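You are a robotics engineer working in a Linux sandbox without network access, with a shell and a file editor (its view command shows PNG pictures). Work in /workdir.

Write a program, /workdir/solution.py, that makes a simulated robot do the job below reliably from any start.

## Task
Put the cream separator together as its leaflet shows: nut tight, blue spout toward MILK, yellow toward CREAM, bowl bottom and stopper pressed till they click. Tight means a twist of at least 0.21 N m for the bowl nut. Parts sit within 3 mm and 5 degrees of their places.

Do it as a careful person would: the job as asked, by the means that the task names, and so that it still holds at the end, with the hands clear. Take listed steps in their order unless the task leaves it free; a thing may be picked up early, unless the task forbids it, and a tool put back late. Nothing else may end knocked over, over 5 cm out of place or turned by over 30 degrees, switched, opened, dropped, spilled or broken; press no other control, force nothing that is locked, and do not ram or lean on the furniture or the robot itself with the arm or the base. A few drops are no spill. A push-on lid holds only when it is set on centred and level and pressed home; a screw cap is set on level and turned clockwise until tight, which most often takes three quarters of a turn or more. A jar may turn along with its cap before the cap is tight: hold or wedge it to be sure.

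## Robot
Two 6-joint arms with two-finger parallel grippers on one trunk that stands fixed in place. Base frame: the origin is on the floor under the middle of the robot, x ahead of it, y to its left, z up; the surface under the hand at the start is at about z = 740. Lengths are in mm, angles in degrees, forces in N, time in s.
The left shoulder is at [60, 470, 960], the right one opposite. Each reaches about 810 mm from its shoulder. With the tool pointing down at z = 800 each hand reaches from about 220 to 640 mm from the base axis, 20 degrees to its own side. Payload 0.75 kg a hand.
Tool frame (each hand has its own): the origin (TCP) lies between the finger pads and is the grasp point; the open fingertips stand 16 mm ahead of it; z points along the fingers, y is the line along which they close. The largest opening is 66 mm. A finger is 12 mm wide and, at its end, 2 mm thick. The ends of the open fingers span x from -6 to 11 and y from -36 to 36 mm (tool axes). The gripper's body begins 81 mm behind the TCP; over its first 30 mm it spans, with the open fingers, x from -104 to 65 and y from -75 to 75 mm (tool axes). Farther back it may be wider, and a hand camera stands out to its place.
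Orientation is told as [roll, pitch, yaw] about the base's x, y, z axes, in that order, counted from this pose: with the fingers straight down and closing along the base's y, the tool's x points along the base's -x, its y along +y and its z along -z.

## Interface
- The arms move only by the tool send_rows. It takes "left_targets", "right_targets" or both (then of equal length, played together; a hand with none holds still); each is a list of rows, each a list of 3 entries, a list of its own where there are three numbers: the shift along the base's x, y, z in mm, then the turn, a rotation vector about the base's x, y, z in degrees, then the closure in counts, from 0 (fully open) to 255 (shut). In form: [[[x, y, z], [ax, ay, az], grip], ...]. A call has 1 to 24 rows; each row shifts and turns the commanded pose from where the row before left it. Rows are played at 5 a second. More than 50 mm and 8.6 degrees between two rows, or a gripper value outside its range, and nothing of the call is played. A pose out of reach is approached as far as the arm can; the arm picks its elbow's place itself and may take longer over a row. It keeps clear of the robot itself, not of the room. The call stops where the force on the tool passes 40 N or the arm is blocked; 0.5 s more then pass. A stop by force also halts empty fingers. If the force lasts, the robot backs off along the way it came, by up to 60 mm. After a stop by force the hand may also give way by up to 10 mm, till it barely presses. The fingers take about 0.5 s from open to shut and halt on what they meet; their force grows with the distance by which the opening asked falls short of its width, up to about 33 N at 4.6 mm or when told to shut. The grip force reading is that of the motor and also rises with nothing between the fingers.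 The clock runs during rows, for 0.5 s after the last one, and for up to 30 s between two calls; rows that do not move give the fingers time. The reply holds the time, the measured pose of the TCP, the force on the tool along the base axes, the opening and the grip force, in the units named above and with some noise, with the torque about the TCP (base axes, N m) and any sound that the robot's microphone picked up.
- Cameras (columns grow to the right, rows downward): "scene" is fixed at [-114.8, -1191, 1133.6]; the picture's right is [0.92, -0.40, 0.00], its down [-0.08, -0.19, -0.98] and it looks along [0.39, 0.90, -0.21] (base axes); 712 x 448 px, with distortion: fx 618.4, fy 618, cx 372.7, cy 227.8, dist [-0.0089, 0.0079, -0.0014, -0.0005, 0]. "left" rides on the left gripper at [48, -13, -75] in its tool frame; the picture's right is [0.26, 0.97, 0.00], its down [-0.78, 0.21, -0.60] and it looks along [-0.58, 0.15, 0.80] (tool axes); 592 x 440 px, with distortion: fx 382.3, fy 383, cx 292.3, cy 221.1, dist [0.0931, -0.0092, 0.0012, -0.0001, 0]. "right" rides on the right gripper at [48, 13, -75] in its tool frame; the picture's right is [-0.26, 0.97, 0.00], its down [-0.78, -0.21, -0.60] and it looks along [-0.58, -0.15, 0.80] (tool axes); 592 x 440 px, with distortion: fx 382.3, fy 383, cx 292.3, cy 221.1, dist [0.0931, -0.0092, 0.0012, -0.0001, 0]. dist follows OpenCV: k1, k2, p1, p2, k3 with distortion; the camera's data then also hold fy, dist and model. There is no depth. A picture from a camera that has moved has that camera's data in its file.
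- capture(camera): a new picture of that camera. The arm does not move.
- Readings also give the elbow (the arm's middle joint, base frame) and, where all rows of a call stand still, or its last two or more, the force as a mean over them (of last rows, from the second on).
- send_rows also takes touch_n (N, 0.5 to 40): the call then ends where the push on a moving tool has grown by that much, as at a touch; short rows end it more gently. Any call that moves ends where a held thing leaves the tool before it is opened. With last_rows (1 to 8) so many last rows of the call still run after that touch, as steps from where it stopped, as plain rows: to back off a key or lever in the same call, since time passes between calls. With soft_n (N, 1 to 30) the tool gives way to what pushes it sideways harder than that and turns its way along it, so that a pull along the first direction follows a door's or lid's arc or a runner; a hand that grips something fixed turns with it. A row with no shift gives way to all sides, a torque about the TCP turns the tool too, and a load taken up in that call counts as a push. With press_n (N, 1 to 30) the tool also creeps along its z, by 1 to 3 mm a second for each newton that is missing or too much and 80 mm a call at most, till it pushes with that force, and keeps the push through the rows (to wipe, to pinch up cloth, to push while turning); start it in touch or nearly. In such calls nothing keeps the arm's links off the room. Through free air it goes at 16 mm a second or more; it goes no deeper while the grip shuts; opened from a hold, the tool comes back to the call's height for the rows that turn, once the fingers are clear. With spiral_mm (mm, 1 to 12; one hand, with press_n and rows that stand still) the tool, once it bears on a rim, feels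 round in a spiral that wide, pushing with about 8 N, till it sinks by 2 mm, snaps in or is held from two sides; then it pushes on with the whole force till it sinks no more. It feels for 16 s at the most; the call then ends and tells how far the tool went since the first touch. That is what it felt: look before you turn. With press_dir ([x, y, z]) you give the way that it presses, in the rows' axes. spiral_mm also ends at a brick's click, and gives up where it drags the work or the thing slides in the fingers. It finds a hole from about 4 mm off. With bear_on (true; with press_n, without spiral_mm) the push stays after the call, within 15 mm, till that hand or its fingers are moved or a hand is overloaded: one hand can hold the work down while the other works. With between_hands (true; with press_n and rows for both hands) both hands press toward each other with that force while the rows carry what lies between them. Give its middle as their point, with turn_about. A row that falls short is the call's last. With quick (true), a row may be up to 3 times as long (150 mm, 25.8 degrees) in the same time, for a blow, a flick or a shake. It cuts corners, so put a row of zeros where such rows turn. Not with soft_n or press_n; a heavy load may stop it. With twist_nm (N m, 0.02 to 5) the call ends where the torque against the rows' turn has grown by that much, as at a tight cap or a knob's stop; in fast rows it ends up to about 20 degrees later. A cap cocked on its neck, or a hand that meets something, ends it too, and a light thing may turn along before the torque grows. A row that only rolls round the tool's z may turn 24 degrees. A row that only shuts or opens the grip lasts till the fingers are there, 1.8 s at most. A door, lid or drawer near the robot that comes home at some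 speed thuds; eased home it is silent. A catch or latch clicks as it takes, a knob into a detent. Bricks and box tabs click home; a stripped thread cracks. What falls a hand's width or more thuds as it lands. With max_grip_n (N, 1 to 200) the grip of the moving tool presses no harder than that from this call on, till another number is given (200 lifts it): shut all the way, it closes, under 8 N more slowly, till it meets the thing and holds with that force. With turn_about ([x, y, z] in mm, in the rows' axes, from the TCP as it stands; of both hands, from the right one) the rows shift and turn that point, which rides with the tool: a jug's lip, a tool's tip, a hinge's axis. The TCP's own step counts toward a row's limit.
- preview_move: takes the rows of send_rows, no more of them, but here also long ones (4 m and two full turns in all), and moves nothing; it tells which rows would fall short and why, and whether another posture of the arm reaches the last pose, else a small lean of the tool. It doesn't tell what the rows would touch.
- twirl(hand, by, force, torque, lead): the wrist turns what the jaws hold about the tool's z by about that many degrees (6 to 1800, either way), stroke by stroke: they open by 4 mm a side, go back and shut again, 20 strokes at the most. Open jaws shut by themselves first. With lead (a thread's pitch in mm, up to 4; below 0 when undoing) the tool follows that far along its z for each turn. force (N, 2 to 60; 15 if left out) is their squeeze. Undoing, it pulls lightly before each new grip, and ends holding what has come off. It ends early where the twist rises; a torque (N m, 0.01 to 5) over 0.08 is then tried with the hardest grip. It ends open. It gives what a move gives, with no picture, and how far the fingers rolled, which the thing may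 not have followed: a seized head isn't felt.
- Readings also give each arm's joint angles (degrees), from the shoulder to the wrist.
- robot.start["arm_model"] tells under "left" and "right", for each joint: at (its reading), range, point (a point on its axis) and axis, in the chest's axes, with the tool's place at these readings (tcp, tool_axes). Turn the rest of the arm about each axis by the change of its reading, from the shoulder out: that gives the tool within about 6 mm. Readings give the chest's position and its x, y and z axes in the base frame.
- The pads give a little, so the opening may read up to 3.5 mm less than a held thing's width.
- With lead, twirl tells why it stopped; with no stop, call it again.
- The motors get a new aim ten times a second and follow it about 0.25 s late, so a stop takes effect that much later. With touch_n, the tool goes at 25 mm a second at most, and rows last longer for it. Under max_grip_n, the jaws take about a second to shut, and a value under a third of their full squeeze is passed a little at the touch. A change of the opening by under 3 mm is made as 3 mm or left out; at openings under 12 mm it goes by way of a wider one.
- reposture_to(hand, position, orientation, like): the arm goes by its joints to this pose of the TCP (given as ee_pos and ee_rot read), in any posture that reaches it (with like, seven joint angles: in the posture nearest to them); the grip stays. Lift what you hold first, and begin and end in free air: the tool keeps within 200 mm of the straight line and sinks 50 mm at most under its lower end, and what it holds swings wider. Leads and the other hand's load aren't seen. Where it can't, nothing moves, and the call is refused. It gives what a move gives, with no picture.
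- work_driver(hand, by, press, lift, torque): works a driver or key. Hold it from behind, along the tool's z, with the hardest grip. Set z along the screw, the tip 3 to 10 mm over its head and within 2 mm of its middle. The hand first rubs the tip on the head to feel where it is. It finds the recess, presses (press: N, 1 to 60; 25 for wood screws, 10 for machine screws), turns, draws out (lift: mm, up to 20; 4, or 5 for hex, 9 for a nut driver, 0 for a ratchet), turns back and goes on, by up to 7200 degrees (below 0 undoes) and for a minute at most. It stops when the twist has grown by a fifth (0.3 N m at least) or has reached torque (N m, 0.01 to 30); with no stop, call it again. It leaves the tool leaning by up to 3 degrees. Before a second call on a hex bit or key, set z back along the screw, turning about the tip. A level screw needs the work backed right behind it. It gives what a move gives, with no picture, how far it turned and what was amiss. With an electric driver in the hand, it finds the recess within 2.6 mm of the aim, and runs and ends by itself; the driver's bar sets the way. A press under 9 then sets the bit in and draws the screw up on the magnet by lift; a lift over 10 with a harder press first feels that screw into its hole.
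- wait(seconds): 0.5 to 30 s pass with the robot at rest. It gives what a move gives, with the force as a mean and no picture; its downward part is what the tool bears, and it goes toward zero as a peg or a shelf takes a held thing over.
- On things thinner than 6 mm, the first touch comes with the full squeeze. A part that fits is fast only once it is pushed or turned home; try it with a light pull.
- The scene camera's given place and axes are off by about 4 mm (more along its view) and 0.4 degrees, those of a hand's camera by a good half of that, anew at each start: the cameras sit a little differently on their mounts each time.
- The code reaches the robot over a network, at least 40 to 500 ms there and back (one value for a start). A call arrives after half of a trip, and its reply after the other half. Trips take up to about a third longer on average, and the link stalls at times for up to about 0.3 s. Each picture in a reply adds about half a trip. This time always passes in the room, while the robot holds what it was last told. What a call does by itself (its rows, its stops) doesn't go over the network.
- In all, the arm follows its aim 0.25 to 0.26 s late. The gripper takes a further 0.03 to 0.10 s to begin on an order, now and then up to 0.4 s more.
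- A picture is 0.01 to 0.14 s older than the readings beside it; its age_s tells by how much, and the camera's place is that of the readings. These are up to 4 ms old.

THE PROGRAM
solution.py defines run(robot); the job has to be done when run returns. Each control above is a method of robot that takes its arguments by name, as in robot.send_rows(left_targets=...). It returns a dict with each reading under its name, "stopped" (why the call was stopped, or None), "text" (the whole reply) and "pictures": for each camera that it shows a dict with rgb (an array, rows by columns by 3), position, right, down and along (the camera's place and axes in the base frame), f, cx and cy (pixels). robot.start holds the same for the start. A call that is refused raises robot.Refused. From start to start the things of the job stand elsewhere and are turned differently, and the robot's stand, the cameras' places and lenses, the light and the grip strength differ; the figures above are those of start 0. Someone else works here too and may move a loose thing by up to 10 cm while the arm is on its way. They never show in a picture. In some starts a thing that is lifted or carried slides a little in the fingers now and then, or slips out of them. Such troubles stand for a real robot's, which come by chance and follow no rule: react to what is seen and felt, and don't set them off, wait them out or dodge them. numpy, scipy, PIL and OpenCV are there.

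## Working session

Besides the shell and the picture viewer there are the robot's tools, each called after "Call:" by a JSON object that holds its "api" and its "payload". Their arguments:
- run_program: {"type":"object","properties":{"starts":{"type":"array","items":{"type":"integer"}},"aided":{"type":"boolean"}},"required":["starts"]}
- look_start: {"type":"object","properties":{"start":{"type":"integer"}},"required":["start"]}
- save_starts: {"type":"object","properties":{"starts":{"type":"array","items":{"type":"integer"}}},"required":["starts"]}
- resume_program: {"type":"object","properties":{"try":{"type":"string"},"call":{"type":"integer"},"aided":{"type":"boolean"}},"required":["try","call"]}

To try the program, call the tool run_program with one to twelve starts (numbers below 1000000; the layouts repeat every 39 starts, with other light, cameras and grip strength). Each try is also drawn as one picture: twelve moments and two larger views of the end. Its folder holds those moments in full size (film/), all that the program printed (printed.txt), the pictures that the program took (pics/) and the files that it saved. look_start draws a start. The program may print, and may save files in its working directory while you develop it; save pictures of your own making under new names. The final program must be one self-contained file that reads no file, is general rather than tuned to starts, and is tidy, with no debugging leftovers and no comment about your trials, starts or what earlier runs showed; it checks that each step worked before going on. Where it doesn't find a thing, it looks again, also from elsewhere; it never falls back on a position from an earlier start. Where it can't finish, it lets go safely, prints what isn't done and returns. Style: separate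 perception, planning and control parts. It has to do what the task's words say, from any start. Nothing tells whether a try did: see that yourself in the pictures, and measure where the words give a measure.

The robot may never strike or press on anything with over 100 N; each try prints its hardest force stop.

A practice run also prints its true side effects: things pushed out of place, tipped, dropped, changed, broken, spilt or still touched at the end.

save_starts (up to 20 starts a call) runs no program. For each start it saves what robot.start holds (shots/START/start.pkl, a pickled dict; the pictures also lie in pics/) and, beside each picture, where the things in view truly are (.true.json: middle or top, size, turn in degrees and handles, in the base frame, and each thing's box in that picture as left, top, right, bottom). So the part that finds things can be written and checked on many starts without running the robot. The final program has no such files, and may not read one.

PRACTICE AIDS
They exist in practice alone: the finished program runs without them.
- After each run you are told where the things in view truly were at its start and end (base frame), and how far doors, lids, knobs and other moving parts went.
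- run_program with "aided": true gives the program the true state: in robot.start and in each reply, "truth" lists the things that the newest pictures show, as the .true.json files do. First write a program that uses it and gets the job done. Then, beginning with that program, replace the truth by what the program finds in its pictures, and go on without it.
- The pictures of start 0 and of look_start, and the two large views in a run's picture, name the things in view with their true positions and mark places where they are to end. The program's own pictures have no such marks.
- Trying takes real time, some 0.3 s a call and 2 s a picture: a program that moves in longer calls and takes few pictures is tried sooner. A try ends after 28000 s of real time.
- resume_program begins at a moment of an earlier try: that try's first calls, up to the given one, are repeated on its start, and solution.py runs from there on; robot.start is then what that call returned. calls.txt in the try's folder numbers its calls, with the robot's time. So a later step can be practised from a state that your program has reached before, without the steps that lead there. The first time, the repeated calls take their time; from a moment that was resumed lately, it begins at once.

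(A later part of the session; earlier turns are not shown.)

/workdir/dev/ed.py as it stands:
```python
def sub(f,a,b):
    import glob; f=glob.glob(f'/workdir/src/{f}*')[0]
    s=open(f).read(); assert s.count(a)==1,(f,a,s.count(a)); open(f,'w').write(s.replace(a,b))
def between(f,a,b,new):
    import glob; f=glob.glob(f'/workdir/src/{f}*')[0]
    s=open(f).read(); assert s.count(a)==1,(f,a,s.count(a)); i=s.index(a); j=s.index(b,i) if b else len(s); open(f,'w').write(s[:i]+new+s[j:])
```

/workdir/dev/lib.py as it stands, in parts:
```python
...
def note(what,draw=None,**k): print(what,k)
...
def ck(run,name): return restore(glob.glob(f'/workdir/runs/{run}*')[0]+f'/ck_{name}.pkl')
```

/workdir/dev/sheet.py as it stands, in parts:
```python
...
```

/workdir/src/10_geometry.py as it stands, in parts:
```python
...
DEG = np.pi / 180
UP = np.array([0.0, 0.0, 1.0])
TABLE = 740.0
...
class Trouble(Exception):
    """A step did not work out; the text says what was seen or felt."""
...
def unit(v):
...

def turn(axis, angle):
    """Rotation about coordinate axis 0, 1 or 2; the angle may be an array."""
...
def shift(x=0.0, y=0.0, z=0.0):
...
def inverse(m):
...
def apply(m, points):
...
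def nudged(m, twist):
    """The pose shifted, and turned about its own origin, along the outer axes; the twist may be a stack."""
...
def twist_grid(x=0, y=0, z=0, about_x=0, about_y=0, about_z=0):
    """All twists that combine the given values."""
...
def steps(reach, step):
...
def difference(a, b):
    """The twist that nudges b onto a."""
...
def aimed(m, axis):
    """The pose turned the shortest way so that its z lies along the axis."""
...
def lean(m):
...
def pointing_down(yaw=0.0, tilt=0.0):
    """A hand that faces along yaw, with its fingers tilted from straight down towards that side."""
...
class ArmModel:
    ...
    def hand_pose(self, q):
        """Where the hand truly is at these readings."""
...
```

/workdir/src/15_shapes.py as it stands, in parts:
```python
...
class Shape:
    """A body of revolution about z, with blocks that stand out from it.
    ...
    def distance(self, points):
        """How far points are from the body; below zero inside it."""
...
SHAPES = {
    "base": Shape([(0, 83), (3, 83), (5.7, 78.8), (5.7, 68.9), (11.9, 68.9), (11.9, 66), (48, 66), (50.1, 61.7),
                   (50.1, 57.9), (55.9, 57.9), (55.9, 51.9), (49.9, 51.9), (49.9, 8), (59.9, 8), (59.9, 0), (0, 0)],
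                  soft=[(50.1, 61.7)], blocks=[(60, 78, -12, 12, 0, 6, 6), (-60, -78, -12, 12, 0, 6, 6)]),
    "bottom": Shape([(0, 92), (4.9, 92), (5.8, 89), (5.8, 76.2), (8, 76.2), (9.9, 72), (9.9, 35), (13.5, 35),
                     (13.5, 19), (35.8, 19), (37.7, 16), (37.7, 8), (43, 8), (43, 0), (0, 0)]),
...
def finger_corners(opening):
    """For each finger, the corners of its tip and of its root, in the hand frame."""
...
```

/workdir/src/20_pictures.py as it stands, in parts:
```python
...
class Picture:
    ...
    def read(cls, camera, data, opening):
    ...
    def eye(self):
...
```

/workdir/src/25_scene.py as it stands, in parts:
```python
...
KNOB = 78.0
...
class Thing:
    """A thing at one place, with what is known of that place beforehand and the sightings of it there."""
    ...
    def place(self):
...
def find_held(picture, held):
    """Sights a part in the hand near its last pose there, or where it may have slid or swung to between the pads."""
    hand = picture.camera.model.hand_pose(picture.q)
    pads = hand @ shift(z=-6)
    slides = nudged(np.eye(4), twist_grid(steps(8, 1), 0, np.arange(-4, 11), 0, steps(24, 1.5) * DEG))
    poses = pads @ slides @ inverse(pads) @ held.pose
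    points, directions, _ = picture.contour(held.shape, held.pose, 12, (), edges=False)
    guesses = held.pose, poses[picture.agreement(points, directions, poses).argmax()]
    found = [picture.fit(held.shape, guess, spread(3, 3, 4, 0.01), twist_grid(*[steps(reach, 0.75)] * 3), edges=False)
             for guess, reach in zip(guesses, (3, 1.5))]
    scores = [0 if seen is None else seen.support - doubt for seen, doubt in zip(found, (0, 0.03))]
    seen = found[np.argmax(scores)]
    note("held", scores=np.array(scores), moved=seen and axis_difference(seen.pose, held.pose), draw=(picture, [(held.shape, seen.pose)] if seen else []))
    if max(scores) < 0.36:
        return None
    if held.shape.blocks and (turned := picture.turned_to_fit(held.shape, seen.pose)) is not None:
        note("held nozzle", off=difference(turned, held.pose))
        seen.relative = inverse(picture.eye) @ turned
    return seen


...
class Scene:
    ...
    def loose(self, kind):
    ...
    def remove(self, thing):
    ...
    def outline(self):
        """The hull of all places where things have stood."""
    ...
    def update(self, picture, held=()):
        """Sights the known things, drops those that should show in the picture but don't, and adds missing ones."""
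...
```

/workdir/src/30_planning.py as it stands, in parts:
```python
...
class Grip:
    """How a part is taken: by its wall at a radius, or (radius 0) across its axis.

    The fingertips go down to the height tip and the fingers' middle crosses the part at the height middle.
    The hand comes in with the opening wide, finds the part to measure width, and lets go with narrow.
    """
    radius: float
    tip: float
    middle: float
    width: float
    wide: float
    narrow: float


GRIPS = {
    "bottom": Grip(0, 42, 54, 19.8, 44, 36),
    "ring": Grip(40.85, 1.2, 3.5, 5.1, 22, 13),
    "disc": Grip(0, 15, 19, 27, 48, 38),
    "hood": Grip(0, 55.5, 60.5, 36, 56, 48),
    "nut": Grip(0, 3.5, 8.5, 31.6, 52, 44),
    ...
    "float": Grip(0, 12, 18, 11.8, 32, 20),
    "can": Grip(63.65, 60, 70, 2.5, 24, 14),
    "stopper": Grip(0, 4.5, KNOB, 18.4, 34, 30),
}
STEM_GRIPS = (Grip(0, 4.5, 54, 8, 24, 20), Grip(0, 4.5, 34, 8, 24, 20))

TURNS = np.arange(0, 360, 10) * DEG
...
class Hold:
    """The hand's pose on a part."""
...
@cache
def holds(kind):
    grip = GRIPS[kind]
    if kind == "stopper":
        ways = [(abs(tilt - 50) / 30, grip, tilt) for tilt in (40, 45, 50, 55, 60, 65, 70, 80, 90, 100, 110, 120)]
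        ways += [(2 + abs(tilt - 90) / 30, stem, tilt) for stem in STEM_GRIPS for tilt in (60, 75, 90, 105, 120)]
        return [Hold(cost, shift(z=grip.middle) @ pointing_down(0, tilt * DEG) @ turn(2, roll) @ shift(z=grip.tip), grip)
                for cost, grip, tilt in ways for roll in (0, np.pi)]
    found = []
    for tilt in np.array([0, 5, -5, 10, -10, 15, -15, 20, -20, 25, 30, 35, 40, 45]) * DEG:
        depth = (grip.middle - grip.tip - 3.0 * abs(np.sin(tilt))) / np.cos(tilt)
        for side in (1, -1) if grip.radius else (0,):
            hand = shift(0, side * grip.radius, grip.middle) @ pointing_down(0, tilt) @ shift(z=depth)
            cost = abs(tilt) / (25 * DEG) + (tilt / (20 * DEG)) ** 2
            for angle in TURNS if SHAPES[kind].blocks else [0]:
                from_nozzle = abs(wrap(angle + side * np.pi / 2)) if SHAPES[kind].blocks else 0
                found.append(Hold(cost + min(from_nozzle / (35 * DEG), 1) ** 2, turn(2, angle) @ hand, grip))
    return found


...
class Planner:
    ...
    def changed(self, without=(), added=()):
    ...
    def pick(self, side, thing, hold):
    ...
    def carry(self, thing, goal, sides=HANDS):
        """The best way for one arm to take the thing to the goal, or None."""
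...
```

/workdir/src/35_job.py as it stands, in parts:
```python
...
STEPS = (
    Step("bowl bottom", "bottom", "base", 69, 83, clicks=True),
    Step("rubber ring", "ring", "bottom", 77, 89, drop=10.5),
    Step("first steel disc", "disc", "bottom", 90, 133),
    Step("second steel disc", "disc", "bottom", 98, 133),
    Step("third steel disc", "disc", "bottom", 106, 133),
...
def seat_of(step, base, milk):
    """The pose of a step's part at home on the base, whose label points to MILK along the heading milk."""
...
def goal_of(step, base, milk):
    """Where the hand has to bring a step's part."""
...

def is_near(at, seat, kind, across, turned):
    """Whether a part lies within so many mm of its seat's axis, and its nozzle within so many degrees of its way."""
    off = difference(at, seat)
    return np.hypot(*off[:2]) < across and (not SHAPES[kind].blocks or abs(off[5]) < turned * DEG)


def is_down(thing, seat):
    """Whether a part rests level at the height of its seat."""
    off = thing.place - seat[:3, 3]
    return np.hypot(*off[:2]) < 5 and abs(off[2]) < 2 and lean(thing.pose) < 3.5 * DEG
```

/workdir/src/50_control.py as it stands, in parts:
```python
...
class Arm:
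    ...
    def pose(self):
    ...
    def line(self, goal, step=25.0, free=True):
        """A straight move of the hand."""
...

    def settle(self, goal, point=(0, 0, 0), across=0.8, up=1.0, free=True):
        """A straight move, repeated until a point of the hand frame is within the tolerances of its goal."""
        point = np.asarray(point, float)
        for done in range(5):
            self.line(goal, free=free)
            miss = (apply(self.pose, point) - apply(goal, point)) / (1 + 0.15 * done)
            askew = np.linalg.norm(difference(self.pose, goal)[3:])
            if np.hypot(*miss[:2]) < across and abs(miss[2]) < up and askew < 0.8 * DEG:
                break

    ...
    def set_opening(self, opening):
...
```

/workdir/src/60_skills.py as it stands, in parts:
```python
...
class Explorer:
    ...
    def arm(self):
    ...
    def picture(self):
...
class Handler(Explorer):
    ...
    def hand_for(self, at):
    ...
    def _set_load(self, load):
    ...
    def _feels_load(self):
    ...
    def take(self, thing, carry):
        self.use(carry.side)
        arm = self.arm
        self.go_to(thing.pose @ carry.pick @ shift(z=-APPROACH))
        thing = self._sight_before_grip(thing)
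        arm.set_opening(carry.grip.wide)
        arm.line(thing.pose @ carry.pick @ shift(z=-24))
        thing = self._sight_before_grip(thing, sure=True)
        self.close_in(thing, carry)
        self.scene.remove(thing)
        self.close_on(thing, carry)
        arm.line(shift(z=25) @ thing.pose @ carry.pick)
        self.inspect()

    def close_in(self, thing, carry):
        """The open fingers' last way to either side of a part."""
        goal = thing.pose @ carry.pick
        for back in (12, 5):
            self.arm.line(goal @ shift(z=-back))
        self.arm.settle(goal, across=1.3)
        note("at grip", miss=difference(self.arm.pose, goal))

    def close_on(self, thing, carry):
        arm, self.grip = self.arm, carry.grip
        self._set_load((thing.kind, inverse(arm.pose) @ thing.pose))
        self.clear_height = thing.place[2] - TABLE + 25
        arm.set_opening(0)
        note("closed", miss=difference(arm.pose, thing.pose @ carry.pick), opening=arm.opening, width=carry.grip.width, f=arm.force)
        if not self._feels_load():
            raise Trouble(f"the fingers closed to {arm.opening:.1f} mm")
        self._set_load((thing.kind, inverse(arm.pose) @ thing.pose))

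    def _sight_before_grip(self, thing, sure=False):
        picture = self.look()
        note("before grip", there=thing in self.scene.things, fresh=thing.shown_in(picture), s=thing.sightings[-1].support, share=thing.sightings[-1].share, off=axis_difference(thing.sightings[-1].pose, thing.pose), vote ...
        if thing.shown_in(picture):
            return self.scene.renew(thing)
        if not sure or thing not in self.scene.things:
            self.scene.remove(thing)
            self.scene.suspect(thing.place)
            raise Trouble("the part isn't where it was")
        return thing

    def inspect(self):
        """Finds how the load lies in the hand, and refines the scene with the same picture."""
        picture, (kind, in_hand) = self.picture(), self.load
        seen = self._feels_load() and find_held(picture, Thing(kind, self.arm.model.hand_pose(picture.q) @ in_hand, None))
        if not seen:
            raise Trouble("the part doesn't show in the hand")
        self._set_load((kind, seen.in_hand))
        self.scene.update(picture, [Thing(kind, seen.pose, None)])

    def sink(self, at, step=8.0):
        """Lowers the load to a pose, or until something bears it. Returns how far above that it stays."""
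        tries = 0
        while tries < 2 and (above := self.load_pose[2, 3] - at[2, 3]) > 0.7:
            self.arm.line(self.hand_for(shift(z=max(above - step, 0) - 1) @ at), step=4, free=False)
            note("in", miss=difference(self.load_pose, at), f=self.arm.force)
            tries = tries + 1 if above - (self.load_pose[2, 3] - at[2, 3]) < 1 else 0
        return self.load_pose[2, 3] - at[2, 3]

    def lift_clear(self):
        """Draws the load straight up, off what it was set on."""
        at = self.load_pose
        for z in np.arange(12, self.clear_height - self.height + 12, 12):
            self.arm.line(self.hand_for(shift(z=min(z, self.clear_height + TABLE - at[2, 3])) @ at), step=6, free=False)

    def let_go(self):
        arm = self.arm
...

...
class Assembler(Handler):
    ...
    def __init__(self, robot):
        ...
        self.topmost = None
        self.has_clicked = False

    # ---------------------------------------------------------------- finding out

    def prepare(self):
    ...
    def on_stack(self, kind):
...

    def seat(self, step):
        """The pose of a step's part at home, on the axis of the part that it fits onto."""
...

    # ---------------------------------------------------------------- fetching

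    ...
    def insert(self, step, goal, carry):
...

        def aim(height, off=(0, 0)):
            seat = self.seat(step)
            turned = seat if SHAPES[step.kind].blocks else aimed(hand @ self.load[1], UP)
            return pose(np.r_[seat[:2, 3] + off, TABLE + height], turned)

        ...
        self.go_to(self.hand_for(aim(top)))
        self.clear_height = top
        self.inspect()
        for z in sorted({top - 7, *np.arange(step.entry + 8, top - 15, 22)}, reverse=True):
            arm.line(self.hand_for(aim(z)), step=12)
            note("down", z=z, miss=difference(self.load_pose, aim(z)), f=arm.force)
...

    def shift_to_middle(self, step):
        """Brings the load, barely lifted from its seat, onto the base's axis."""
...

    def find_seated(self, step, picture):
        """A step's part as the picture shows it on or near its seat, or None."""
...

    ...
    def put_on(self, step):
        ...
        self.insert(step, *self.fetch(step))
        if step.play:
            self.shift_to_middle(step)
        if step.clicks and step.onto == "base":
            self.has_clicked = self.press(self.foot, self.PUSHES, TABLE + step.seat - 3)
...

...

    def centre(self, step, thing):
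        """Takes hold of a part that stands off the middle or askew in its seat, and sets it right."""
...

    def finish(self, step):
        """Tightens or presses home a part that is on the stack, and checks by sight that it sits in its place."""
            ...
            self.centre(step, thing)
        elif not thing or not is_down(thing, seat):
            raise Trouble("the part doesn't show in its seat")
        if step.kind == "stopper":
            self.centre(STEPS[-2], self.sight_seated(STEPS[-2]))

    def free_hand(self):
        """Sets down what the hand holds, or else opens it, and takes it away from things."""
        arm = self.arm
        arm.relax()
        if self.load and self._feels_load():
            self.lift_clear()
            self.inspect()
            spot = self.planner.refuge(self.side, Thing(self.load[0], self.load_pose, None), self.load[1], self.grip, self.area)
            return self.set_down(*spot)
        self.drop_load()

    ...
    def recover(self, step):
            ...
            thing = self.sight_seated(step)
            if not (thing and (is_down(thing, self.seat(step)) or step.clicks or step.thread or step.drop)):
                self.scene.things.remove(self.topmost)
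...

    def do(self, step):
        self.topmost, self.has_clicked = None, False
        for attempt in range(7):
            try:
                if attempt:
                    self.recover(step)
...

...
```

```bash
cd /workdir && export OMP_NUM_THREADS=1 && cut -c1-200 runs/023_start2/notes.txt | grep -v "before grip\|down z" | head -190
```

```text
[581] checkpoint step8 call=581 t=0.50
[581] ==== blue spout 
[581] plan direct=0.83 relay=False side=right tilt=0.00
[591] at grip miss=[ 0.29  0.44 -0.29  0.07 -0.1  -0.78]
[592] closed miss=[ 1.1   0.52  0.31  0.06 -0.1  -0.68] opening=3.30 width=3.80 f=[-2.4 -0.4  1. ]
[594] held scores=[0.8  0.77] moved=[ 2.49  1.56  0.11  0.98 -0.2  -0.  ]
[594] held nozzle off=[ 2.49  1.56  0.11  0.98 -0.18 -3.  ]
[595] reply stopped=stopped in row 5 (right hand): the held thing left the tool; the commanded pose is now the measured one
[595] TROUBLE why=the right arm: stopped in row 5 (right hand): the held thing left the tool; the commanded pose is now the measured one
[602] seated support=0.23 share=0.43 off=[-1.93 -2.44  2.41 -0.02 -0.83  0.  ]
[604] seated support=0.19 share=0.72 off=[-1.49  0.06 -4.22 -0.76 -0.4   0.  ]
[606] seated support=0.14 share=0.53 off=[ 0.43 -0.48 -3.01 -1.99 -2.91  0.  ]
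[606] search missing=['blue'] spot=[ 280. -295.  745.]
[608] gone kind=stopper s=0.09 share=1.00
[608] searched missing=[]
[608] plan direct=1.00 relay=False side=right tilt=0.00
[616] at grip miss=[ 0.16  0.5   0.41  0.05 -0.06 -0.06]
[617] closed miss=[-0.07  0.49  0.11  0.02  0.03 -0.06] opening=3.40 width=3.80 f=[ 0.3 -0.6  4.1]
[619] held scores=[0.79 0.76] moved=[-0.23  1.49  0.01  1.14  0.01 -0.  ]
[619] held nozzle off=[-0.23  1.49  0.01  1.14  0.01  0.5 ]
[622] held scores=[0.69 0.66] moved=[ 0.19 -0.52  0.71 -0.45 -0.06  0.  ]
[622] held nozzle off=[ 0.19 -0.52  0.71 -0.45 -0.05  0.5 ]
[628] held scores=[0.38 0.28] moved=[-0.11 -0.57  1.35 -0.4   0.32 -0.  ]
[628] held nozzle off=[-0.11 -0.57  1.35 -0.4   0.32  0.  ]
[630] entry miss=[-0.49 -0.25  0.55 -0.08  0.18 -0.01] f=[ 0.4  1.3 -3.3]
[631] in miss=[-0.15  1.55  1.47  0.35 -0.3   0.02] f=[-0.4 -0.3  1.3]
[632] in miss=[-0.71  1.3  -0.78  0.24 -0.1   0.03] f=[-3.6 -1.5 -1.1]
[633] in miss=[-0.4   1.28  0.5   0.15 -0.1   0.04] f=[-1.9 -1.   7.6]
[638] middle miss=[-0.74  0.73  0.99  0.04 -0.01  0.13] f=[-3.5 -2.  -0.9]
[645] seated support=0.65 share=0.34 off=[ 0.45  0.04  0.01 -0.19 -0.05  0.  ]
[645] nozzle heading=89.73
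[645] checkpoint step9 call=645 t=102.03
[645] ==== yellow spout 
[645] room kind=stopper now=4.20 then=inf
[645] move kind=stopper start=[ 336.73 -188.1   751.11] to=[ 307.27 -308.73  751.11] side=right cost=4.63
[654] at grip miss=[-0.07 -0.33 -0.12 -0.08  0.1   0.37]
[655] closed miss=[ 0.04  0.08 -0.02  0.03  0.18  0.1 ] opening=6.60 width=8 f=[-1.8 -1.6  0.1]
[657] held scores=[0.73 0.75] moved=[ 0.34 -0.32 -0.12 -0.05 -0.5  -0.52]
[660] held scores=[0.75 0.71] moved=[ 0.15 -0.47 -1.35 -0.73 -0.32  0.02]
[663] in miss=[-0.31  0.54 -0.86 -0.08  0.11 -0.03] f=[-3.2 -1.9  7. ]
[670] plan direct=0.03 relay=False side=right tilt=0.00
[679] at grip miss=[ 0.4  -0.3  -0.9   0.27 -0.06 -0.03]
[680] closed miss=[ 1.14 -1.05 -0.79  0.07 -0.15  0.17] opening=3.40 width=3.80 f=[ 1.5  0.7 -0.1]
[682] held scores=[0.76 0.73] moved=[ 1.55  0.29  0.84  1.63 -0.38 -0.  ]
[682] held nozzle off=[ 1.55  0.29  0.84  1.64 -0.32 -4.5 ]
[684] held scores=[0.71 0.68] moved=[ 0.61  1.58 -3.03  2.3   0.1  -0.01]
[684] held nozzle off=[ 0.61  1.58 -3.03  2.31  0.08  1.  ]
[688] held scores=[0.76 0.73] moved=[-0.02 -0.03  0.07 -0.11 -0.07  0.  ]
[688] held nozzle off=[-0.02 -0.03  0.07 -0.11 -0.07  0.  ]
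[689] entry miss=[-0.23  0.53  0.29  0.11  0.02  0.13] f=[-0.1  0.3  1. ]
[690] in miss=[-0.36  0.43 -0.22  0.11  0.12  0.16] f=[ 0.1  0.6 -0.1]
[691] in miss=[0.04 0.76 0.09 0.12 0.03 0.17] f=[-0.7  0.2  4.2]
[698] seated support=0.74 share=0.36 off=[-0.75  0.51  0.18 -0.02  0.18  0.  ]
[698] nozzle heading=-90.49
[698] checkpoint step10 call=698 t=181.96
[698] ==== float chamber 
[698] plan direct=0.00 relay=False side=right tilt=0.00
[706] at grip miss=[-0.7   0.33 -0.42  0.13  0.15 -0.04]
[707] closed miss=[-0.6   0.74 -0.62  0.13  0.15 -0.14] opening=55.70 width=55.20 f=[-0.4 -0.5  4.5]
[709] held scores=[0.68 0.65] moved=[-0.23  0.58 -0.67 -0.03  0.03 -0.  ]
[711] held scores=[0.62 0.59] moved=[-0.01  0.03 -0.    0.08 -0.01  0.  ]
[713] held scores=[0.64 0.61] moved=[ 0.01 -0.   -0.   -0.01 -0.02  0.  ]
[714] entry miss=[ 0.13 -0.04 -0.69  0.1  -0.1   0.09] f=[-0.8  0.9  0.1]
[715] in miss=[-0.05  0.47 -2.42 -0.03  0.19  0.11] f=[-1.4 -0.6  1. ]
[716] middle miss=[-0.36  0.01 -0.17 -0.04  0.05  0.11] f=[3.3 4.5 0.3]
[723] seated support=0.73 share=0.84 off=[ 0.26 -1.29 -0.08 -0.02 -0.09  0.  ]
[723] checkpoint step11 call=723 t=210.81
[723] ==== float 
[723] plan direct=0.00 relay=False side=right tilt=0.00
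[731] at grip miss=[ 0.23 -0.21 -0.1   0.03  0.12 -0.03]
[732] closed miss=[ 2.59  0.69 -0.06 -0.15 -0.39  0.18] opening=10.60 width=11.80 f=[-1.2  0.6  4.3]
[734] held scores=[0.55 0.44] moved=[ 0.82  0.45 -0.26 -0.82 -1.06 -0.  ]
[736] held scores=[0.81 0.78] moved=[-0.05  0.19  0.22  0.89 -0.09 -0.  ]
[738] held scores=[0.78 0.75] moved=[-0.03 -0.06 -0.2  -0.36  0.33 -0.  ]
[739] entry miss=[-0.05  0.43 -1.   -0.07 -0.13  0.16] f=[4.  3.1 0.1]
[740] in miss=[0.25 0.08 0.77 0.29 0.07 0.07] f=[-0.3 -0.6  0.8]
[741] in miss=[ 0.59 -0.62 -2.21  0.07  0.01  0.09] f=[ 0.  -0.8  1.9]
[742] in miss=[-0.09 -0.52 10.88  0.08  0.01  0.13] f=[0.6 0.  0.5]
[743] in miss=[ 0.25 -0.18  1.77  0.15 -0.06  0.17] f=[ 1.  -0.5  1.2]
[744] in miss=[ 0.22 -0.1   0.3  -0.13 -0.19  0.18] f=[-0.1  0.4  5.1]
[745] middle miss=[ 0.33 -0.52  0.42 -0.27  0.09 -0.02] f=[ 0.2 -1.8  1.2]
[752] seated support=0.83 share=1.00 off=[ 0.83  0.07  0.27  0.25 -0.61  0.  ]
[752] checkpoint step12 call=752 t=241.99
[752] ==== milk can 
[752] plan direct=0.58 relay=False side=right tilt=0.00
[760] at grip miss=[ 0.41 -0.5   0.62 -0.18  0.02 -0.02]
[761] closed miss=[ 0.62  0.64  0.32 -0.08 -0.07  0.28] opening=1.10 width=2.50 f=[-0.2  0.5  4.2]
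[763] held scores=[0.17 0.34] moved=[-3.61 -2.89 -8.73 -0.27  2.65  0.  ]
[763] TROUBLE why=the part doesn't show in the hand
[766] held scores=[0.16 0.25] moved=[ -2.73  -3.38 -10.17   0.14   1.69  -0.  ]
[772] seated support=None share=None off=None
[774] seated support=0.09 share=0.90 off=[-3.11 -1.58 -3.53 -0.89  0.02  0.  ]
[776] seated support=0.08 share=0.90 off=[-2.85 -2.76 -3.43 -0.02 -0.07  0.  ]
[776] search missing=['can'] spot=[ 705. -470.  745.]
[778] searched missing=[]
[778] plan direct=0.43 relay=False side=right tilt=0.00
[786] at grip miss=[-0.1  -0.42 -0.15 -0.12 -0.12 -0.07]
[787] closed miss=[-0.01 -2.26 -1.75 -0.23 -0.05 -0.46] opening=1.60 width=2.50 f=[-4.8 -0.2  1.4]
[789] held scores=[0.24 0.26] moved=[  1.46  -3.16 -15.19  -0.25  -0.67  -0.  ]
[789] TROUBLE why=the part doesn't show in the hand
[792] held scores=[0.23 0.23] moved=[-2.55  0.68 -3.01 -0.32  1.    0.01]
[798] seated support=None share=None off=None
[800] seated support=0.11 share=0.89 off=[-0.74  3.3   0.36  0.13 -0.17  0.  ]
[802] seated support=0.09 share=0.90 off=[-1.73 -1.77 -4.14  0.73 -0.88  0.  ]
[802] search missing=['can'] spot=[ 680. -445.  745.]
[804] searched missing=[]
[804] plan direct=0.42 relay=False side=right tilt=0.00
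[816] at grip miss=[-0.17  0.71 -0.15  0.04  0.11  0.03]
[817] closed miss=[ 1.53 -0.6   2.6  -0.01 -0.53 -0.38] opening=0.80 width=2.50 f=[ 7.1 -1.   0.6]
[819] held scores=[0.44 0.35] moved=[-3.95  0.08 -0.89 -0.57  1.48  0.01]
[822] held scores=[0.38 0.35] moved=[ 1.28  0.18 -2.53  0.1  -1.08  0.  ]
[824] held scores=[0.38 0.35] moved=[ 0.02  0.04 -0.03  0.02  0.02  0.  ]
[828] entry miss=[ 0.42  0.09  0.02  0.04 -0.03 -0.13] f=[ 4.9  3.3 -0.9]
[829] in miss=[ 0.01 -0.19 -0.78  0.04 -0.03 -0.19] f=[ 5.9  3.9 -0.9]
[830] in miss=[-0.01  0.02 -1.78  0.22 -0.14  0.16] f=[2.7 1.6 2.7]
[834] middle miss=[-0.56 -0.76 -0.36 -0.16  0.08 -0.12] f=[ 5.2  2.4 -0.3]
[841] seated support=0.78 share=0.40 off=[-0.59 -0.59  1.07  0.15 -0.32  0.  ]
[846] at grip miss=[-0.05 -0.62 -0.35  0.06 -0.26 -0.23]
[847] closed miss=[-1.05  0.09  0.85  0.06 -0.26 -0.14] opening=1.00 width=2.50 f=[0.6 0.4 0.5]
[849] middle miss=[-0.25  0.64  2.09  0.16  0.11  0.28] f=[-3.7 -4.2  0.7]
[856] seated support=0.79 share=0.42 off=[ 1.99 -1.01  0.95  0.11 -0.24  0.  ]
[861] at grip miss=[-0.78  0.56  0.21  0.15  0.16  0.13]
[862] closed miss=[-0.78  0.65  0.11  0.14  0.16  0.33] opening=1.10 width=2.50 f=[-2.6 -1.7  4.2]
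[866] middle miss=[ 0.67  0.05  2.51  0.06 -0.09 -0.01] f=[3.3 0.7 2.7]
[873] seated support=0.79 share=0.42 off=[ 2.86 -1.54  0.95  0.08 -0.25  0.  ]
[878] at grip miss=[-0.54  0.67 -0.98  0.12  0.02 -0.09]
[879] closed miss=[-1.17  0.35 -0.68  0.06  0.1   0.01] opening=1.00 width=2.50 f=[-0.7  0.1  0.5]
[884] middle miss=[ 1.68 -1.29  1.51  0.14 -0.03 -0.  ] f=[ 2.7 -0.5  4.3]
[891] seated support=0.80 share=0.41 off=[ 3.19 -2.54  0.86  0.07 -0.24  0.  ]
[891] TROUBLE why=the part can't be set in the middle
[893] seated support=0.80 share=0.41 off=[ 3.36 -2.46  0.82  0.14 -0.29  0.  ]
[894] seated support=0.80 share=0.41 off=[ 3.35 -2.45  0.83  0.14 -0.28  0.  ]
[899] at grip miss=[ 0.23  0.31  0.54  0.02 -0.03  0.05]
[900] closed miss=[-1.36  2.15  2.81  0.52 -0.08  0.14] opening=0.80 width=2.50 f=[4.9 3.3 3.7]
[905] middle miss=[ 1.21 -1.43  1.19 -0.04  0.08 -0.01] f=[4.4 1.5 2.4]
[912] seated support=0.81 share=0.40 off=[ 2.01 -1.76  0.93  0.14 -0.28  0.  ]
[918] at grip miss=[-0.19 -1.08  0.45 -0.2  -0.05  0.08]
[919] closed miss=[ 0.41 -0.04  1.34 -0.06 -0.08  0.17] opening=1.10 width=2.50 f=[-0.9 -0.8  2.1]
[924] middle miss=[ 0.56 -0.19  2.42  0.27  0.15 -0.42] f=[-3.2 -2.9  2.5]
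[931] seated support=0.78 share=0.37 off=[-1.75  1.61  1.3   0.06 -0.32  0.  ]
[931] checkpoint step13 call=931 t=509.55
[931] ==== stopper 
[931] plan direct=0.61 relay=False side=right tilt=50.00
[939] at grip miss=[0.02 0.25 0.51 0.1  0.05 0.22]
[940] closed miss=[-0.06  0.47  0.31  0.07  0.11 -0.02] opening=18.70 width=18.40 f=[ 0.8 -0.8  0.8]
[942] held scores=[0.6  0.53] moved=[-0.58  0.42  0.66  1.05  0.46  0.02]
[945] held scores=[0.75 0.72] moved=[ 2.47  0.72  0.03  0.17 -1.48  0.01]
[949] held scores=[0.77 0.74] moved=[-0.52 -0.12 -0.05 -0.12  0.41  0.  ]
[950] entry miss=[ 0.12  0.06 -0.57 -0.03  0.04  0.11] f=[-0.7 -0.4  1.6]
[951] in miss=[-0.12  1.15 -0.1  -0.03 -0.17  0.41] f=[0.7 0.  1.7]
[952] in miss=[ 0.4   0.37  2.32 -0.12 -0.2   0.32] f=[-0.1  0.1  1.8]
[953] in miss=[ 1.2   1.02  2.28  0.21 -0.46  0.3 ] f=[-1.4  0.5  5.4]
[954] in miss=[ 1.34  1.04  2.19  0.21 -0.57  0.23] f=[-1.  -0.9  6.1]
[961] seated support=0.75 share=0.47 off=[ 0.49  0.38  2.15  0.58 -1.03  0.  ]
[963] seated support=0.67 share=1.00 off=[-0.1   0.32  4.33 -0.14 -0.69  0.  ]
[969] push F=8 z=292.32 f=[ 2.8  2.3 12.8]
[970] reply heard=snap
[970] push F=14 z=291.44 f=[ 4.3  3.2 16.3]
[975] seated support=0.70 share=0.88 off=[-0.38 -0.71  4.71  0.22 -0.53  0.  ]
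[977] seated support=0.57 share=1.00 off=[ 0.63 -0.39  2.54  0.69  0.08 -0.  ]
[977] TROUBLE why=the part doesn't show in its seat
[979] seated support=0.57 share=1.00 off=[ 0.55 -0.42  2.83  0.73  0.11 -0.  ]
[981] seated support=0.66 share=1.00 off=[-0.36  0.24  2.78 -0.1  -0.47  0.  ]
[982] seated support=0.66 share=1.00 off=[-0.42  0.23  2.96 -0.12 -0.48  0.  ]
[984] seated support=0.55 share=1.00 off=[ 0.72 -0.92  4.14  0.99  0.12 -0.  ]
[984] TROUBLE why=the part doesn't show in its seat
[986] seated support=0.56 share=1.00 off=[ 0.62 -0.77  3.66  0.84  0.09 -0.  ]
[988] seated support=0.67 share=1.00 off=[-0.88  0.1   3.81 -0.2  -0.57  0.  ]
[989] seated support=0.65 share=1.00 off=[-0.87  0.21  3.86 -0.15 -0.59  0.  ]
[991] seated support=0.55 share=1.00 off=[ 0.65 -0.87  4.07  0.93  0.1  -0.  ]
[991] TROUBLE why=the part doesn't show in its seat
[993] seated support=0.57 share=1.00 off=[ 0.56 -0.77  3.72  0.88  0.1  -0.  ]
[995] seated support=0.66 share=1.00 off=[-0.73  0.1   3.7  -0.19 -0.53  0.  ]
[996] seated support=0.65 share=1.00 off=[-0.8   0.22  3.85 -0.15 -0.51  0.  ]
[998] seated support=0.53 share=1.00 off=[ 0.83 -0.54  2.49  0.74  0.07 -0.  ]
[998] TROUBLE why=the part doesn't show in its seat
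[1000] seated support=0.55 share=1.00 off=[ 0.32 -0.7   2.74  0.57  0.17 -0.  ]
[1002] seated support=0.68 share=1.00 off=[-0.35  0.18  3.3  -0.09 -0.56  0.  ]
[1003] seated support=0.67 share=1.00 off=[-0.61  0.08  3.89 -0.19 -0.52  0.  ]
[1005] seated support=0.55 share=1.00 off=[ 0.79 -0.46  2.75  0.63  0.1  -0.  ]
[1005] TROUBLE why=the part doesn't show in its seat
[1007] seated support=0.56 share=1.00 off=[ 0.75 -0.59  2.72  0.68  0.07 -0.  ]
[1009] seated support=0.66 share=1.00 off=[-0.7   0.13  3.42 -0.16 -0.46  0.  ]
[1010] seated support=0.66 share=1.00 off=[-0.71  0.12  3.45 -0.14 -0.46  0.  ]
[1012] seated support=0.55 share=1.00 off=[ 0.77 -0.71  3.19  0.76  0.19 -0.  ]
[1012] TROUBLE why=the part doesn't show in its seat
[1014] seated support=0.56 share=1.00 off=[ 0.52 -1.02  4.31  0.91  0.19 -0.  ]
[1016] seated support=0.65 share=1.00 off=[-0.64  0.07  3.87 -0.18 -0.55  0.  ]
[1017] seated support=0.65 share=1.00 off=[-0.51  0.06  3.74 -0.16 -0.49  0.  ]
[1019] seated support=0.56 share=1.00 off=[ 0.7  -1.01  3.55  0.86  0.18 -0.  ]
```

```bash
cd /workdir && export OMP_NUM_THREADS=1
python - <<'EOF'
exec(open('dev/ed.py').read())
sub('30','''    "can": Grip(63.65, 60, 70, 2.5, 24, 14),
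''','''    "can": Grip(0, 18.5, 24, 22, 38, 30),
''')
sub('30','''STEM_GRIPS =''','''CAN_WALL_GRIP = Grip(63.65, 60, 70, 2.5, 24, 14)
STEM_GRIPS =''')
between('30','''    found = []
    for tilt in np.array''','            for angle in TURNS if','''    found, tilts = [], np.array([0, 5, -5, 10, -10, 15, -15, 20, -20, 25, 30, 35, 40, 45]) * DEG
    for grip, tilt in itertools.product([grip, CAN_WALL_GRIP] if kind == "can" else [grip], tilts):
        depth = (grip.middle - grip.tip - 3.0 * abs(np.sin(tilt))) / np.cos(tilt)
        for side in (1, -1) if grip.radius else (0,):
            hand = shift(0, side * grip.radius, grip.middle) @ pointing_down(0, tilt) @ shift(z=depth)
            cost = abs(tilt) / (25 * DEG) + (tilt / (20 * DEG)) ** 2 + 5 * (grip is CAN_WALL_GRIP)
''')
sub('25','''    slides = nudged(np.eye(4), twist_grid(steps(8, 1), 0, np.arange(-4, 11), 0, steps(24, 1.5) * DEG))
''','''    slides = nudged(np.eye(4), np.vstack([twist_grid(steps(8, 1), 0, np.arange(-4, 11), 0, steps(24, 1.5) * DEG),
                                          twist_grid(0, 0, np.arange(-2, 7), steps(14, 1) * DEG, steps(9, 1.5) * DEG)]))
''')
between('35','def is_near',None,'''def is_down(thing, seat):
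    """Whether a part rests level at the height of its seat. The slim stopper's height shows only roughly."""
    off = thing.place - seat[:3, 3]
    return (np.hypot(*off[:2]) < 4.5 and abs(off[2]) < (7 if thing.kind == "stopper" else 2)
            and lean(thing.pose) < 3.5 * DEG)


def misfit(thing, seat):
    """How far a part stands off the middle, or its nozzle off its way, as a share of what is allowed."""
    off = difference(thing.pose, seat)
    return max(np.hypot(*off[:2]) / 3, abs(off[5]) / (5 * DEG) * bool(thing.shape.blocks))
''')
sub('50','def settle(self, goal, point=(0, 0, 0), across=0.8, up=1.0, free=True):','def settle(self, goal, point=(0, 0, 0), across=0.8, up=1.0):')
sub('50','self.line(goal, free=free)\n            miss','self.line(goal)\n            miss')
between('60','        self.close_in(thing, carry)\n        self.scene.remove','    def _sight_before_grip','''        goal = thing.pose @ carry.pick
        for back in (12, 5):
            arm.line(goal @ shift(z=-back))
        arm.settle(goal, across=1.3)
        note("at grip", miss=difference(arm.pose, goal))
        self.scene.remove(thing)
        self.grip = carry.grip
        self._set_load((thing.kind, inverse(arm.pose) @ thing.pose))
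        under = [other.place[2] + other.shape.height - 11 for other in self.scene.things
                 if other.placed and np.linalg.norm((other.place - thing.place)[:2]) < 60]
        self.clear_height = max([thing.place[2], *under]) + 25 - TABLE
        arm.set_opening(0)
        note("closed", miss=difference(arm.pose, goal), opening=arm.opening, width=carry.grip.width, f=arm.force)
        if not self._feels_load():
            raise Trouble(f"the fingers closed to {arm.opening:.1f} mm")
        self._set_load((thing.kind, inverse(arm.pose) @ thing.pose))
        self.lift_clear()
        self.inspect()

''')
between('60','    def inspect(self):','    def sink(','''    def inspect(self):
        """Finds how the load lies in the hand, and refines the scene with the same picture. False if it isn't seen."""
        picture, (kind, in_hand) = self.picture(), self.load
        if not self._feels_load():
            raise Trouble("the part has left the fingers")
        seen = find_held(picture, Thing(kind, self.arm.model.hand_pose(picture.q) @ in_hand, None))
        if seen:
            self._set_load((kind, seen.in_hand))
            self.scene.update(picture, [Thing(kind, seen.pose, None)])
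        return bool(seen)

''')
between('60','    def lift_clear(self):','    def let_go','''    def lift_clear(self):
        """Draws the load straight up, off what it stood on."""
        at, way = self.load_pose, self.clear_height - self.height
        for z in np.linspace(0, way, int(way // 27) + 2)[1:] if way > 3 else ():
            self.arm.line(self.hand_for(shift(z=z) @ at), step=9, free=False)

''')
between('60','    def shift_to_middle','    def find_seated','')
between('60','    def seat(self, step):','    # ---------------------------------------------------------------- fetching','''    def seat(self, step, give=0.0):
        """The pose of a step's part at home on the part that it fits onto, and by give nearer the base's axis."""
        off = (self.on_stack(step.onto).place - self.base.place)[:2]
        return shift(*unit(off) * max(np.linalg.norm(off) - give, 0)) @ seat_of(step, self.base, self.milk)

''')
sub('60','''            seat = self.seat(step)
            turned = seat if''','''            seat = self.seat(step, give=0.5 if height > step.entry else 1.2)
            turned = seat if''')
sub('60','''        self.clear_height = top
        self.inspect()
''','''        self.clear_height = top
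        if not self.inspect():
            raise Trouble("the part doesn't show in the hand")
''')
sub('60','''        if step.play:
            self.shift_to_middle(step)
''','')
between('60','    def centre(self, step, thing):','    def finish(self','')
between('60','        if step.play:\n            self.centre','    def free_hand','''        if not thing or not is_down(thing, seat):
            raise Trouble("the part doesn't show in its seat")
        if step.play:
            note("misfit", share=misfit(thing, seat_of(step, self.base, self.milk)), off=difference(thing.pose, seat_of(step, self.base, self.milk)))
            if not self.sits_well(step, thing):
                raise Trouble("the part stands askew in its seat")
            self.topmost.pose = pose(np.r_[thing.place[:2], seat[2, 3]], aimed(thing.pose, UP))

    def sits_well(self, step, thing):
        """At first, leaves a good margin for what comes on top."""
        allowed = min(0.65 + 0.1 * self.attempt, 0.9) if step.play else np.inf
        return is_down(thing, self.seat(step)) and misfit(thing, seat_of(step, self.base, self.milk)) < allowed

''')
sub('60','(is_down(thing, self.seat(step)) or','(self.sits_well(step, thing) or')
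sub('60','''        for attempt in range(7):
            try:
                if attempt:''','''        for self.attempt in range(7):
            try:
                if self.attempt:''')
sub('60','''        self.has_clicked = False

''','''        self.has_clicked = False
        self.attempt = 0

''')
EOF
cat > dev/t24.py <<'EOF'
from lib import *
w=ck('023','step12'); step=STEPS[12]; goal=goal_of(step,w.base,w.milk); P=w.planner; th=w.scene.loose('can')[0]
c=P.carry(th,goal); print(c.cost,c.grip,np.arccos(-c.place[2,2])/DEG)
m=w.cameras['right'].model
for h in holds('can')[:14]:
    print(round(np.arccos(-h.hand[2,2])/DEG), P.pick('right',th,h)[1], P.changed(without=[th]).place('right','can',goal,h)[1])
EOF
cd dev; python t24.py
```

```text
2.631892113896658 Grip(radius=0, tip=18.5, middle=24, width=22, wide=38, narrow=30) 20.00000000000001
0 inf 0.0005400752164750812
5 inf 0.0004920547486375727
5 inf 0.0005847988245313853
10 inf 0.0004401778256931034
10 inf 0.06534884514041363
15 1.5432920500934035 0.00038180284438104413
15 1.9642876821241342 0.12394284054912519
20 0.8315770742415296 0.00031503965512837736
20 3.512737977155803 0.16575345353383583
25 2.309108853374906 0.00023833174197545345
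30 0.7090933756559503 0.0001519084797412601
35 0.46965760699187054 6.336300020545964e-05
40 inf 0.16035671279944608
45 inf 0.48841286149805735
```

```bash
cd /workdir && export OMP_NUM_THREADS=1 && cat > dev/t25.py <<'EOF'
from lib import *
def dense(opening):
    levels=np.linspace(0,1.25,90)[:,None,None]
    f=np.concatenate([tip+(root-tip)*levels for tip,root in finger_corners(opening)])
    return np.concatenate([f,(f+np.roll(f,1,axis=1))/2]).reshape(-1,3)
for kind in GRIPS:
    seen=set(); out=[]
    for h in holds(kind):
        t=round(np.arctan2(np.linalg.norm(h.hand[:2,2]),-h.hand[2,2])/DEG*np.sign(-h.hand[2,0]+1e-9))
        if (h.grip,t) in seen: continue
        seen.add((h.grip,t)); S=Shape(SHAPES[kind].outline[:-1].tolist())
        S.__dict__['_field']=SHAPES[kind]._field
        g=[min(S.distance(apply(h.hand@shift(z=-b),dense(o))).min() for b in (0,8,15,25,35)) for o in (h.grip.wide,h.grip.narrow)]
        out.append(f'{t}:{g[0]:.1f}/{g[1]:.1f}')
    print(kind,' '.join(out))
EOF
cd dev; python t25.py
```

```text
bottom 0:11.0/8.0 5:11.2/8.0 -5:11.2/8.0 10:11.2/8.0 -10:11.2/8.0 15:10.8/8.0 -15:10.8/8.0 20:10.7/8.0 -20:10.7/8.0 25:10.6/7.8 30:10.6/7.8 35:10.7/7.7 40:10.9/8.0 45:11.2/8.0
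ring 0:8.0/3.5 5:7.9/3.5 -5:8.0/3.5 10:7.8/3.6 -10:8.0/3.6 15:7.8/3.4 -15:8.1/3.6 20:7.7/3.3 -20:8.0/3.6 25:7.5/3.2 30:7.3/3.1 35:7.1/2.9 40:6.5/2.6 45:5.7/2.3
disc 0:5.3/2.1 5:5.4/2.3 -5:5.4/2.3 10:5.4/2.3 -10:5.4/2.3 15:5.2/1.9 -15:5.2/1.9 20:5.2/1.9 -20:5.2/1.9 25:5.0/1.7 30:5.1/1.7 35:4.7/1.4 40:4.7/1.3 45:4.5/1.2
hood 0:7.4/4.8 5:7.4/4.9 -5:7.4/4.9 10:7.3/4.8 -10:7.3/4.8 15:7.2/4.7 -15:7.2/4.7 20:7.2/4.7 -20:7.2/4.7 25:6.9/4.4 30:6.8/4.3 35:6.6/4.2 40:6.6/4.1 45:6.5/4.0
nut 0:10.2/6.2 5:10.3/6.3 -5:10.3/6.3 10:10.3/6.3 -10:10.3/6.3 15:10.3/6.3 -15:10.3/6.3 20:10.3/6.3 -20:10.3/6.3 25:10.3/6.3 30:10.3/6.3 35:10.3/6.3 40:10.3/6.3 45:10.3/6.3
blue 0:4.1/1.6 5:4.1/1.4 -5:4.1/1.4 10:4.0/1.1 -10:4.0/1.1 15:4.0/1.1 -15:4.0/1.1 20:3.9/0.9 -20:3.9/0.9 25:3.9/0.8 30:3.9/0.6 35:3.8/0.5 40:3.9/0.4 45:3.8/0.3
yellow 0:3.9/1.0 5:3.9/0.9 -5:3.9/0.9 10:3.9/0.8 -10:3.9/0.8 15:3.9/0.6 -15:3.9/0.6 20:3.8/0.6 -20:3.8/0.6 25:3.8/0.3 30:3.8/0.3 35:3.8/-0.2 40:3.8/-0.2 45:3.9/-0.4
chamber 0:5.0/5.0 5:5.0/5.0 -5:5.0/5.0 10:5.0/5.0 -10:5.0/5.0 15:4.9/4.9 -15:4.9/4.9 20:4.9/4.9 -20:4.9/4.9 25:4.9/4.9 30:4.9/4.9 35:4.9/4.9 40:4.9/4.9 45:5.0/5.0
float 0:2.2/2.2 5:2.1/2.1 -5:2.1/2.1 10:2.1/2.0 -10:2.1/2.0 15:1.8/1.8 -15:1.8/1.8 20:1.8/1.8 -20:1.8/1.8 25:1.6/1.6 30:1.6/1.6 35:1.3/1.3 40:1.3/1.3 45:1.1/1.1
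can 0:2.8/2.8 5:2.6/2.6 -5:2.6/2.6 10:2.6/2.6 -10:2.6/2.6 15:2.3/2.3 -15:-1.4/0.6 20:-0.9/1.1 -20:-1.4/-1.2 25:-1.4/-1.4 30:-1.4/-1.4 35:-1.4/-1.5 40:-1.4/-1.4 45:-1.5/-1.5 0:10.2/5.3 5:10.0/5.1 -5:10.3/5.4 10:9.8/5.0 -10:10.5/5.5 15:9.6/4.7 -15:10.5/5.5 20:9.2/4.4 -20:10.3/5.3 25:8.8/4.1 30:8.1/3.6 35:7.2/2.9 40:6.1/2.0 45:4.3/0.7
stopper 40:7.8/5.8 -40:7.8/5.8 45:7.8/5.8 -45:7.8/5.8 50:7.8/5.8 -50:7.8/5.8 55:7.8/5.8 -55:7.8/5.8 60:7.8/5.8 -60:7.8/5.8 65:7.8/5.8 -65:7.8/5.8 70:7.8/5.8 -70:7.8/5.8 80:7.8/5.8 -80:7.8/5.8 90:7.8/5.8 -90:7.8/5.8 100:7.8/5.8 -100:7.8/5.8 110:7.8/5.8 -110:7.8/5.8 120:7.8/5.8 -120:7.8/5.8 60:4.7/2.8 -60:4.3/2.8 75:6.0/4.5 -75:6.4/5.2 90:7.6/6.1 -90:8.0/6.1 105:8.0/6.0 -105:8.0/6.0 120:8.0/6.0 -120:8.0/6.0 60:8.0/6.0 -60:8.0/6.0 75:8.0/6.0 -75:8.0/6.0 90:8.0/6.1 -90:7.5/6.1 105:6.1/5.2 -105:5.4/4.0 120:3.5/2.0 -120:3.6/1.7
```

```bash
cd /workdir && export OMP_NUM_THREADS=1 && python - <<'EOF'
exec(open('dev/ed.py').read())
sub('30','''    The hand comes in with the opening wide, finds the part to measure width, and lets go with narrow.
''','''    The hand comes in with the opening wide, finds the part to measure width, and lets go with narrow.
    It may lean by the tilts, in degrees.
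''')
sub('30','''    narrow: float
''','''    narrow: float
    tilts: tuple = (0, 5, -5, 10, -10, 15, -15, 20, -20, 25, 30, 35, 40, 45)
''')
sub('30','Grip(0, 18.5, 24, 22, 38, 30)','Grip(0, 18.5, 24, 22, 35, 30, (0, 5, -5, 10, -10, 15))')
sub('30','"stopper": Grip(0, 4.5, KNOB, 18.4, 34, 30)','"stopper": Grip(0, 4.5, KNOB, 18.4, 34, 30, (40, 45, 50, 55, 60, 65, 70, 80, 90, 100, 110, 120))')
between('30','CAN_WALL_GRIP = ','\nTURNS =','''SPARE_GRIPS = {
    "can": [Grip(63.65, 60, 70, 2.5, 24, 14)],
    "stopper": [Grip(0, 4.5, middle, 8, 24, 20, (60, 75, 90, 105, 120)) for middle in (54, 34)],
}
''')
between('30','def holds(kind):','            for angle in TURNS if','''def holds(kind):
    ways = [(grip, tilt * DEG) for grip in [GRIPS[kind], *SPARE_GRIPS.get(kind, ())] for tilt in grip.tilts]
    if kind == "stopper":
        return [Hold(abs(tilt - 50 * DEG) / (30 * DEG) if grip is GRIPS[kind] else 2 + abs(tilt - 90 * DEG) / (30 * DEG),
                     shift(z=grip.middle) @ pointing_down(0, tilt) @ turn(2, roll) @ shift(z=grip.tip), grip)
                for grip, tilt in ways for roll in (0, np.pi)]
    found = []
    for grip, tilt in ways:
        depth = (grip.middle - grip.tip - 3.0 * abs(np.sin(tilt))) / np.cos(tilt)
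        for side in (1, -1) if grip.radius else (0,):
            hand = shift(0, side * grip.radius, grip.middle) @ pointing_down(0, tilt) @ shift(z=depth)
            cost = abs(tilt) / (25 * DEG) + (tilt / (20 * DEG)) ** 2 + 6 * (grip is not GRIPS[kind])
''')
EOF
cat dev/t15.py dev/t16.py; sed -n 1,40p dev/t10.py
```

```text
from t10 import *
for s in [int(a) for a in sys.argv[1:]] or range(39):
    cams,things,base=fake(s); out=[]; t0=time.time(); base.placed=True
    area=cv2.convexHull(np.array([t.place[:2] for t in things if t.kind!='leaflet'],np.float32))
    for step in STEPS:
        c=[t for t in things if t.kind==step.kind and not t.placed and getattr(t,'brass',False)==('brass' in step.name)]
        goal=seat_of(step,base,np.pi/2)
        if c:
            th=c[0]; P=Planner(cams,things); pl=P.carry(th,goal)
            out.append(f"{step.kind[:3]}:"+(f"{pl.side[0].upper()}{np.arccos(-pl.place[2,2])/DEG:.0f}/{pl.cost:.1f}" if pl else '--'))
            if not pl or pl.cost>4:
                r=P.relay(th,goal,area,P)
                out[-1]+=f'>{r[0]:.1f}{r[2].side[0]}' if r else f'>XX({P.pick_cost(th):.0f})'
            things.remove(th)
        n=Thing(step.kind,goal.pose,None); n.placed=True; things.append(n)
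    print(s,base.place[:2].astype(int),' '.join(out),f'{time.time()-t0:.0f}s',flush=True)
from t10 import *
for s in [int(a) for a in sys.argv[1:]] or range(39):
    cams,things,base=fake(s); out=[]; t0=time.time(); base.placed=True
    small=[t for t in things if t.kind in('nut','float','stopper')]; rows={t:[] for t in small}
    for k,step in enumerate(STEPS):
        for t in small:
            if not t.placed and t in things and k in (0,1,2,6,7,8,9,10,11,12,13): rows[t].append(Planner(cams,things).pick_cost(t))
        c=[t for t in things if t.kind==step.kind and not t.placed and getattr(t,'brass',False)==('brass' in step.name)]
        if c: things.remove(c[0])
        n=Thing(step.kind,seat_of(step,base,np.pi/2).pose,None); n.placed=True; things.append(n)
    print(s,base.place[:2].astype(int),' | '.join(f"{t.kind[:3]} {(t.place-base.place)[:2].astype(int)} "+''.join('-' if not np.isfinite(c) else str(min(9,int(c))) for c in rows[t]) for t in small),flush=True)
from lib import *
from t2 import TN
FLIP=int(os.environ.get('FLIP',0))
def fake(s):
    st=pickle.load(open(f'shots/{s}/start.pkl','rb')); cams={}
    for h in HANDS: cams[h]=Camera(ArmModel(st['arm_model'][h],np.array(st['chest position'])),st['pictures'][h],read_pose(st,h))
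    T=truth(s); things=[]; rng=np.random.default_rng(s)
    hold={0:(260,0),18:(260,-100)}.get(s) or [t['centre'][:2] for t in T if 'holder' in t['name']][0]
    base=Thing('base',pose([hold[0]+160,hold[1],740]),None); things+=[base,Thing('leaflet',pose(base.place+[195,0,0]),None)]
    for t in T:
        if t['name'] in NAMES:
            n,c=objects([t])[0]; th=Thing(n,pose(c,turn(2,t['yaw']*DEG+np.pi*(n=='blue'))),None); th.brass='brass' in t['name']; things.append(th)
            if n=='ring': things.append(Thing('rest',pose(c-[0,0,9]),None))
        if t['name']=='can stopper':
            for k in range(50):
                at=pose(t['centre'])@turn(2,(t['yaw']+87*(-1)**(k+FLIP))*DEG)@turn(1,t['tilt']*DEG)@shift(z=-44)
                if all(o.shape.distance(apply(inverse(o.pose)@at,part_points('stopper'))).min()>0 for o in things): break
            things.append(Thing('stopper',at,None))
    return cams,things,base
if __name__=='__main__':
  for s in [int(a) for a in sys.argv[1:]] or range(39):
    cams,things,base=fake(s); out=[]; t0=time.time(); base.placed=True
    for step in STEPS:
        c=[t for t in things if t.kind==step.kind and not t.placed and getattr(t,'brass',False)==('brass' in step.name)]
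        goal=seat_of(step,base,np.pi/2)
        if c:
            th=c[0]; pl=Planner(cams,things).carry(th,goal); things.remove(th)
            out.append(f"{step.kind[:3]}:"+(f"{pl.side[0].upper()}{np.arccos(-pl.place[2,2])/DEG:.0f}/{pl.cost:.1f}" if pl else '--'))
        n=Thing(step.kind,goal.pose,None); n.placed=True; things.append(n)
    print(s,base.place[:2].astype(int),' '.join(out),f'{time.time()-t0:.0f}s')
```

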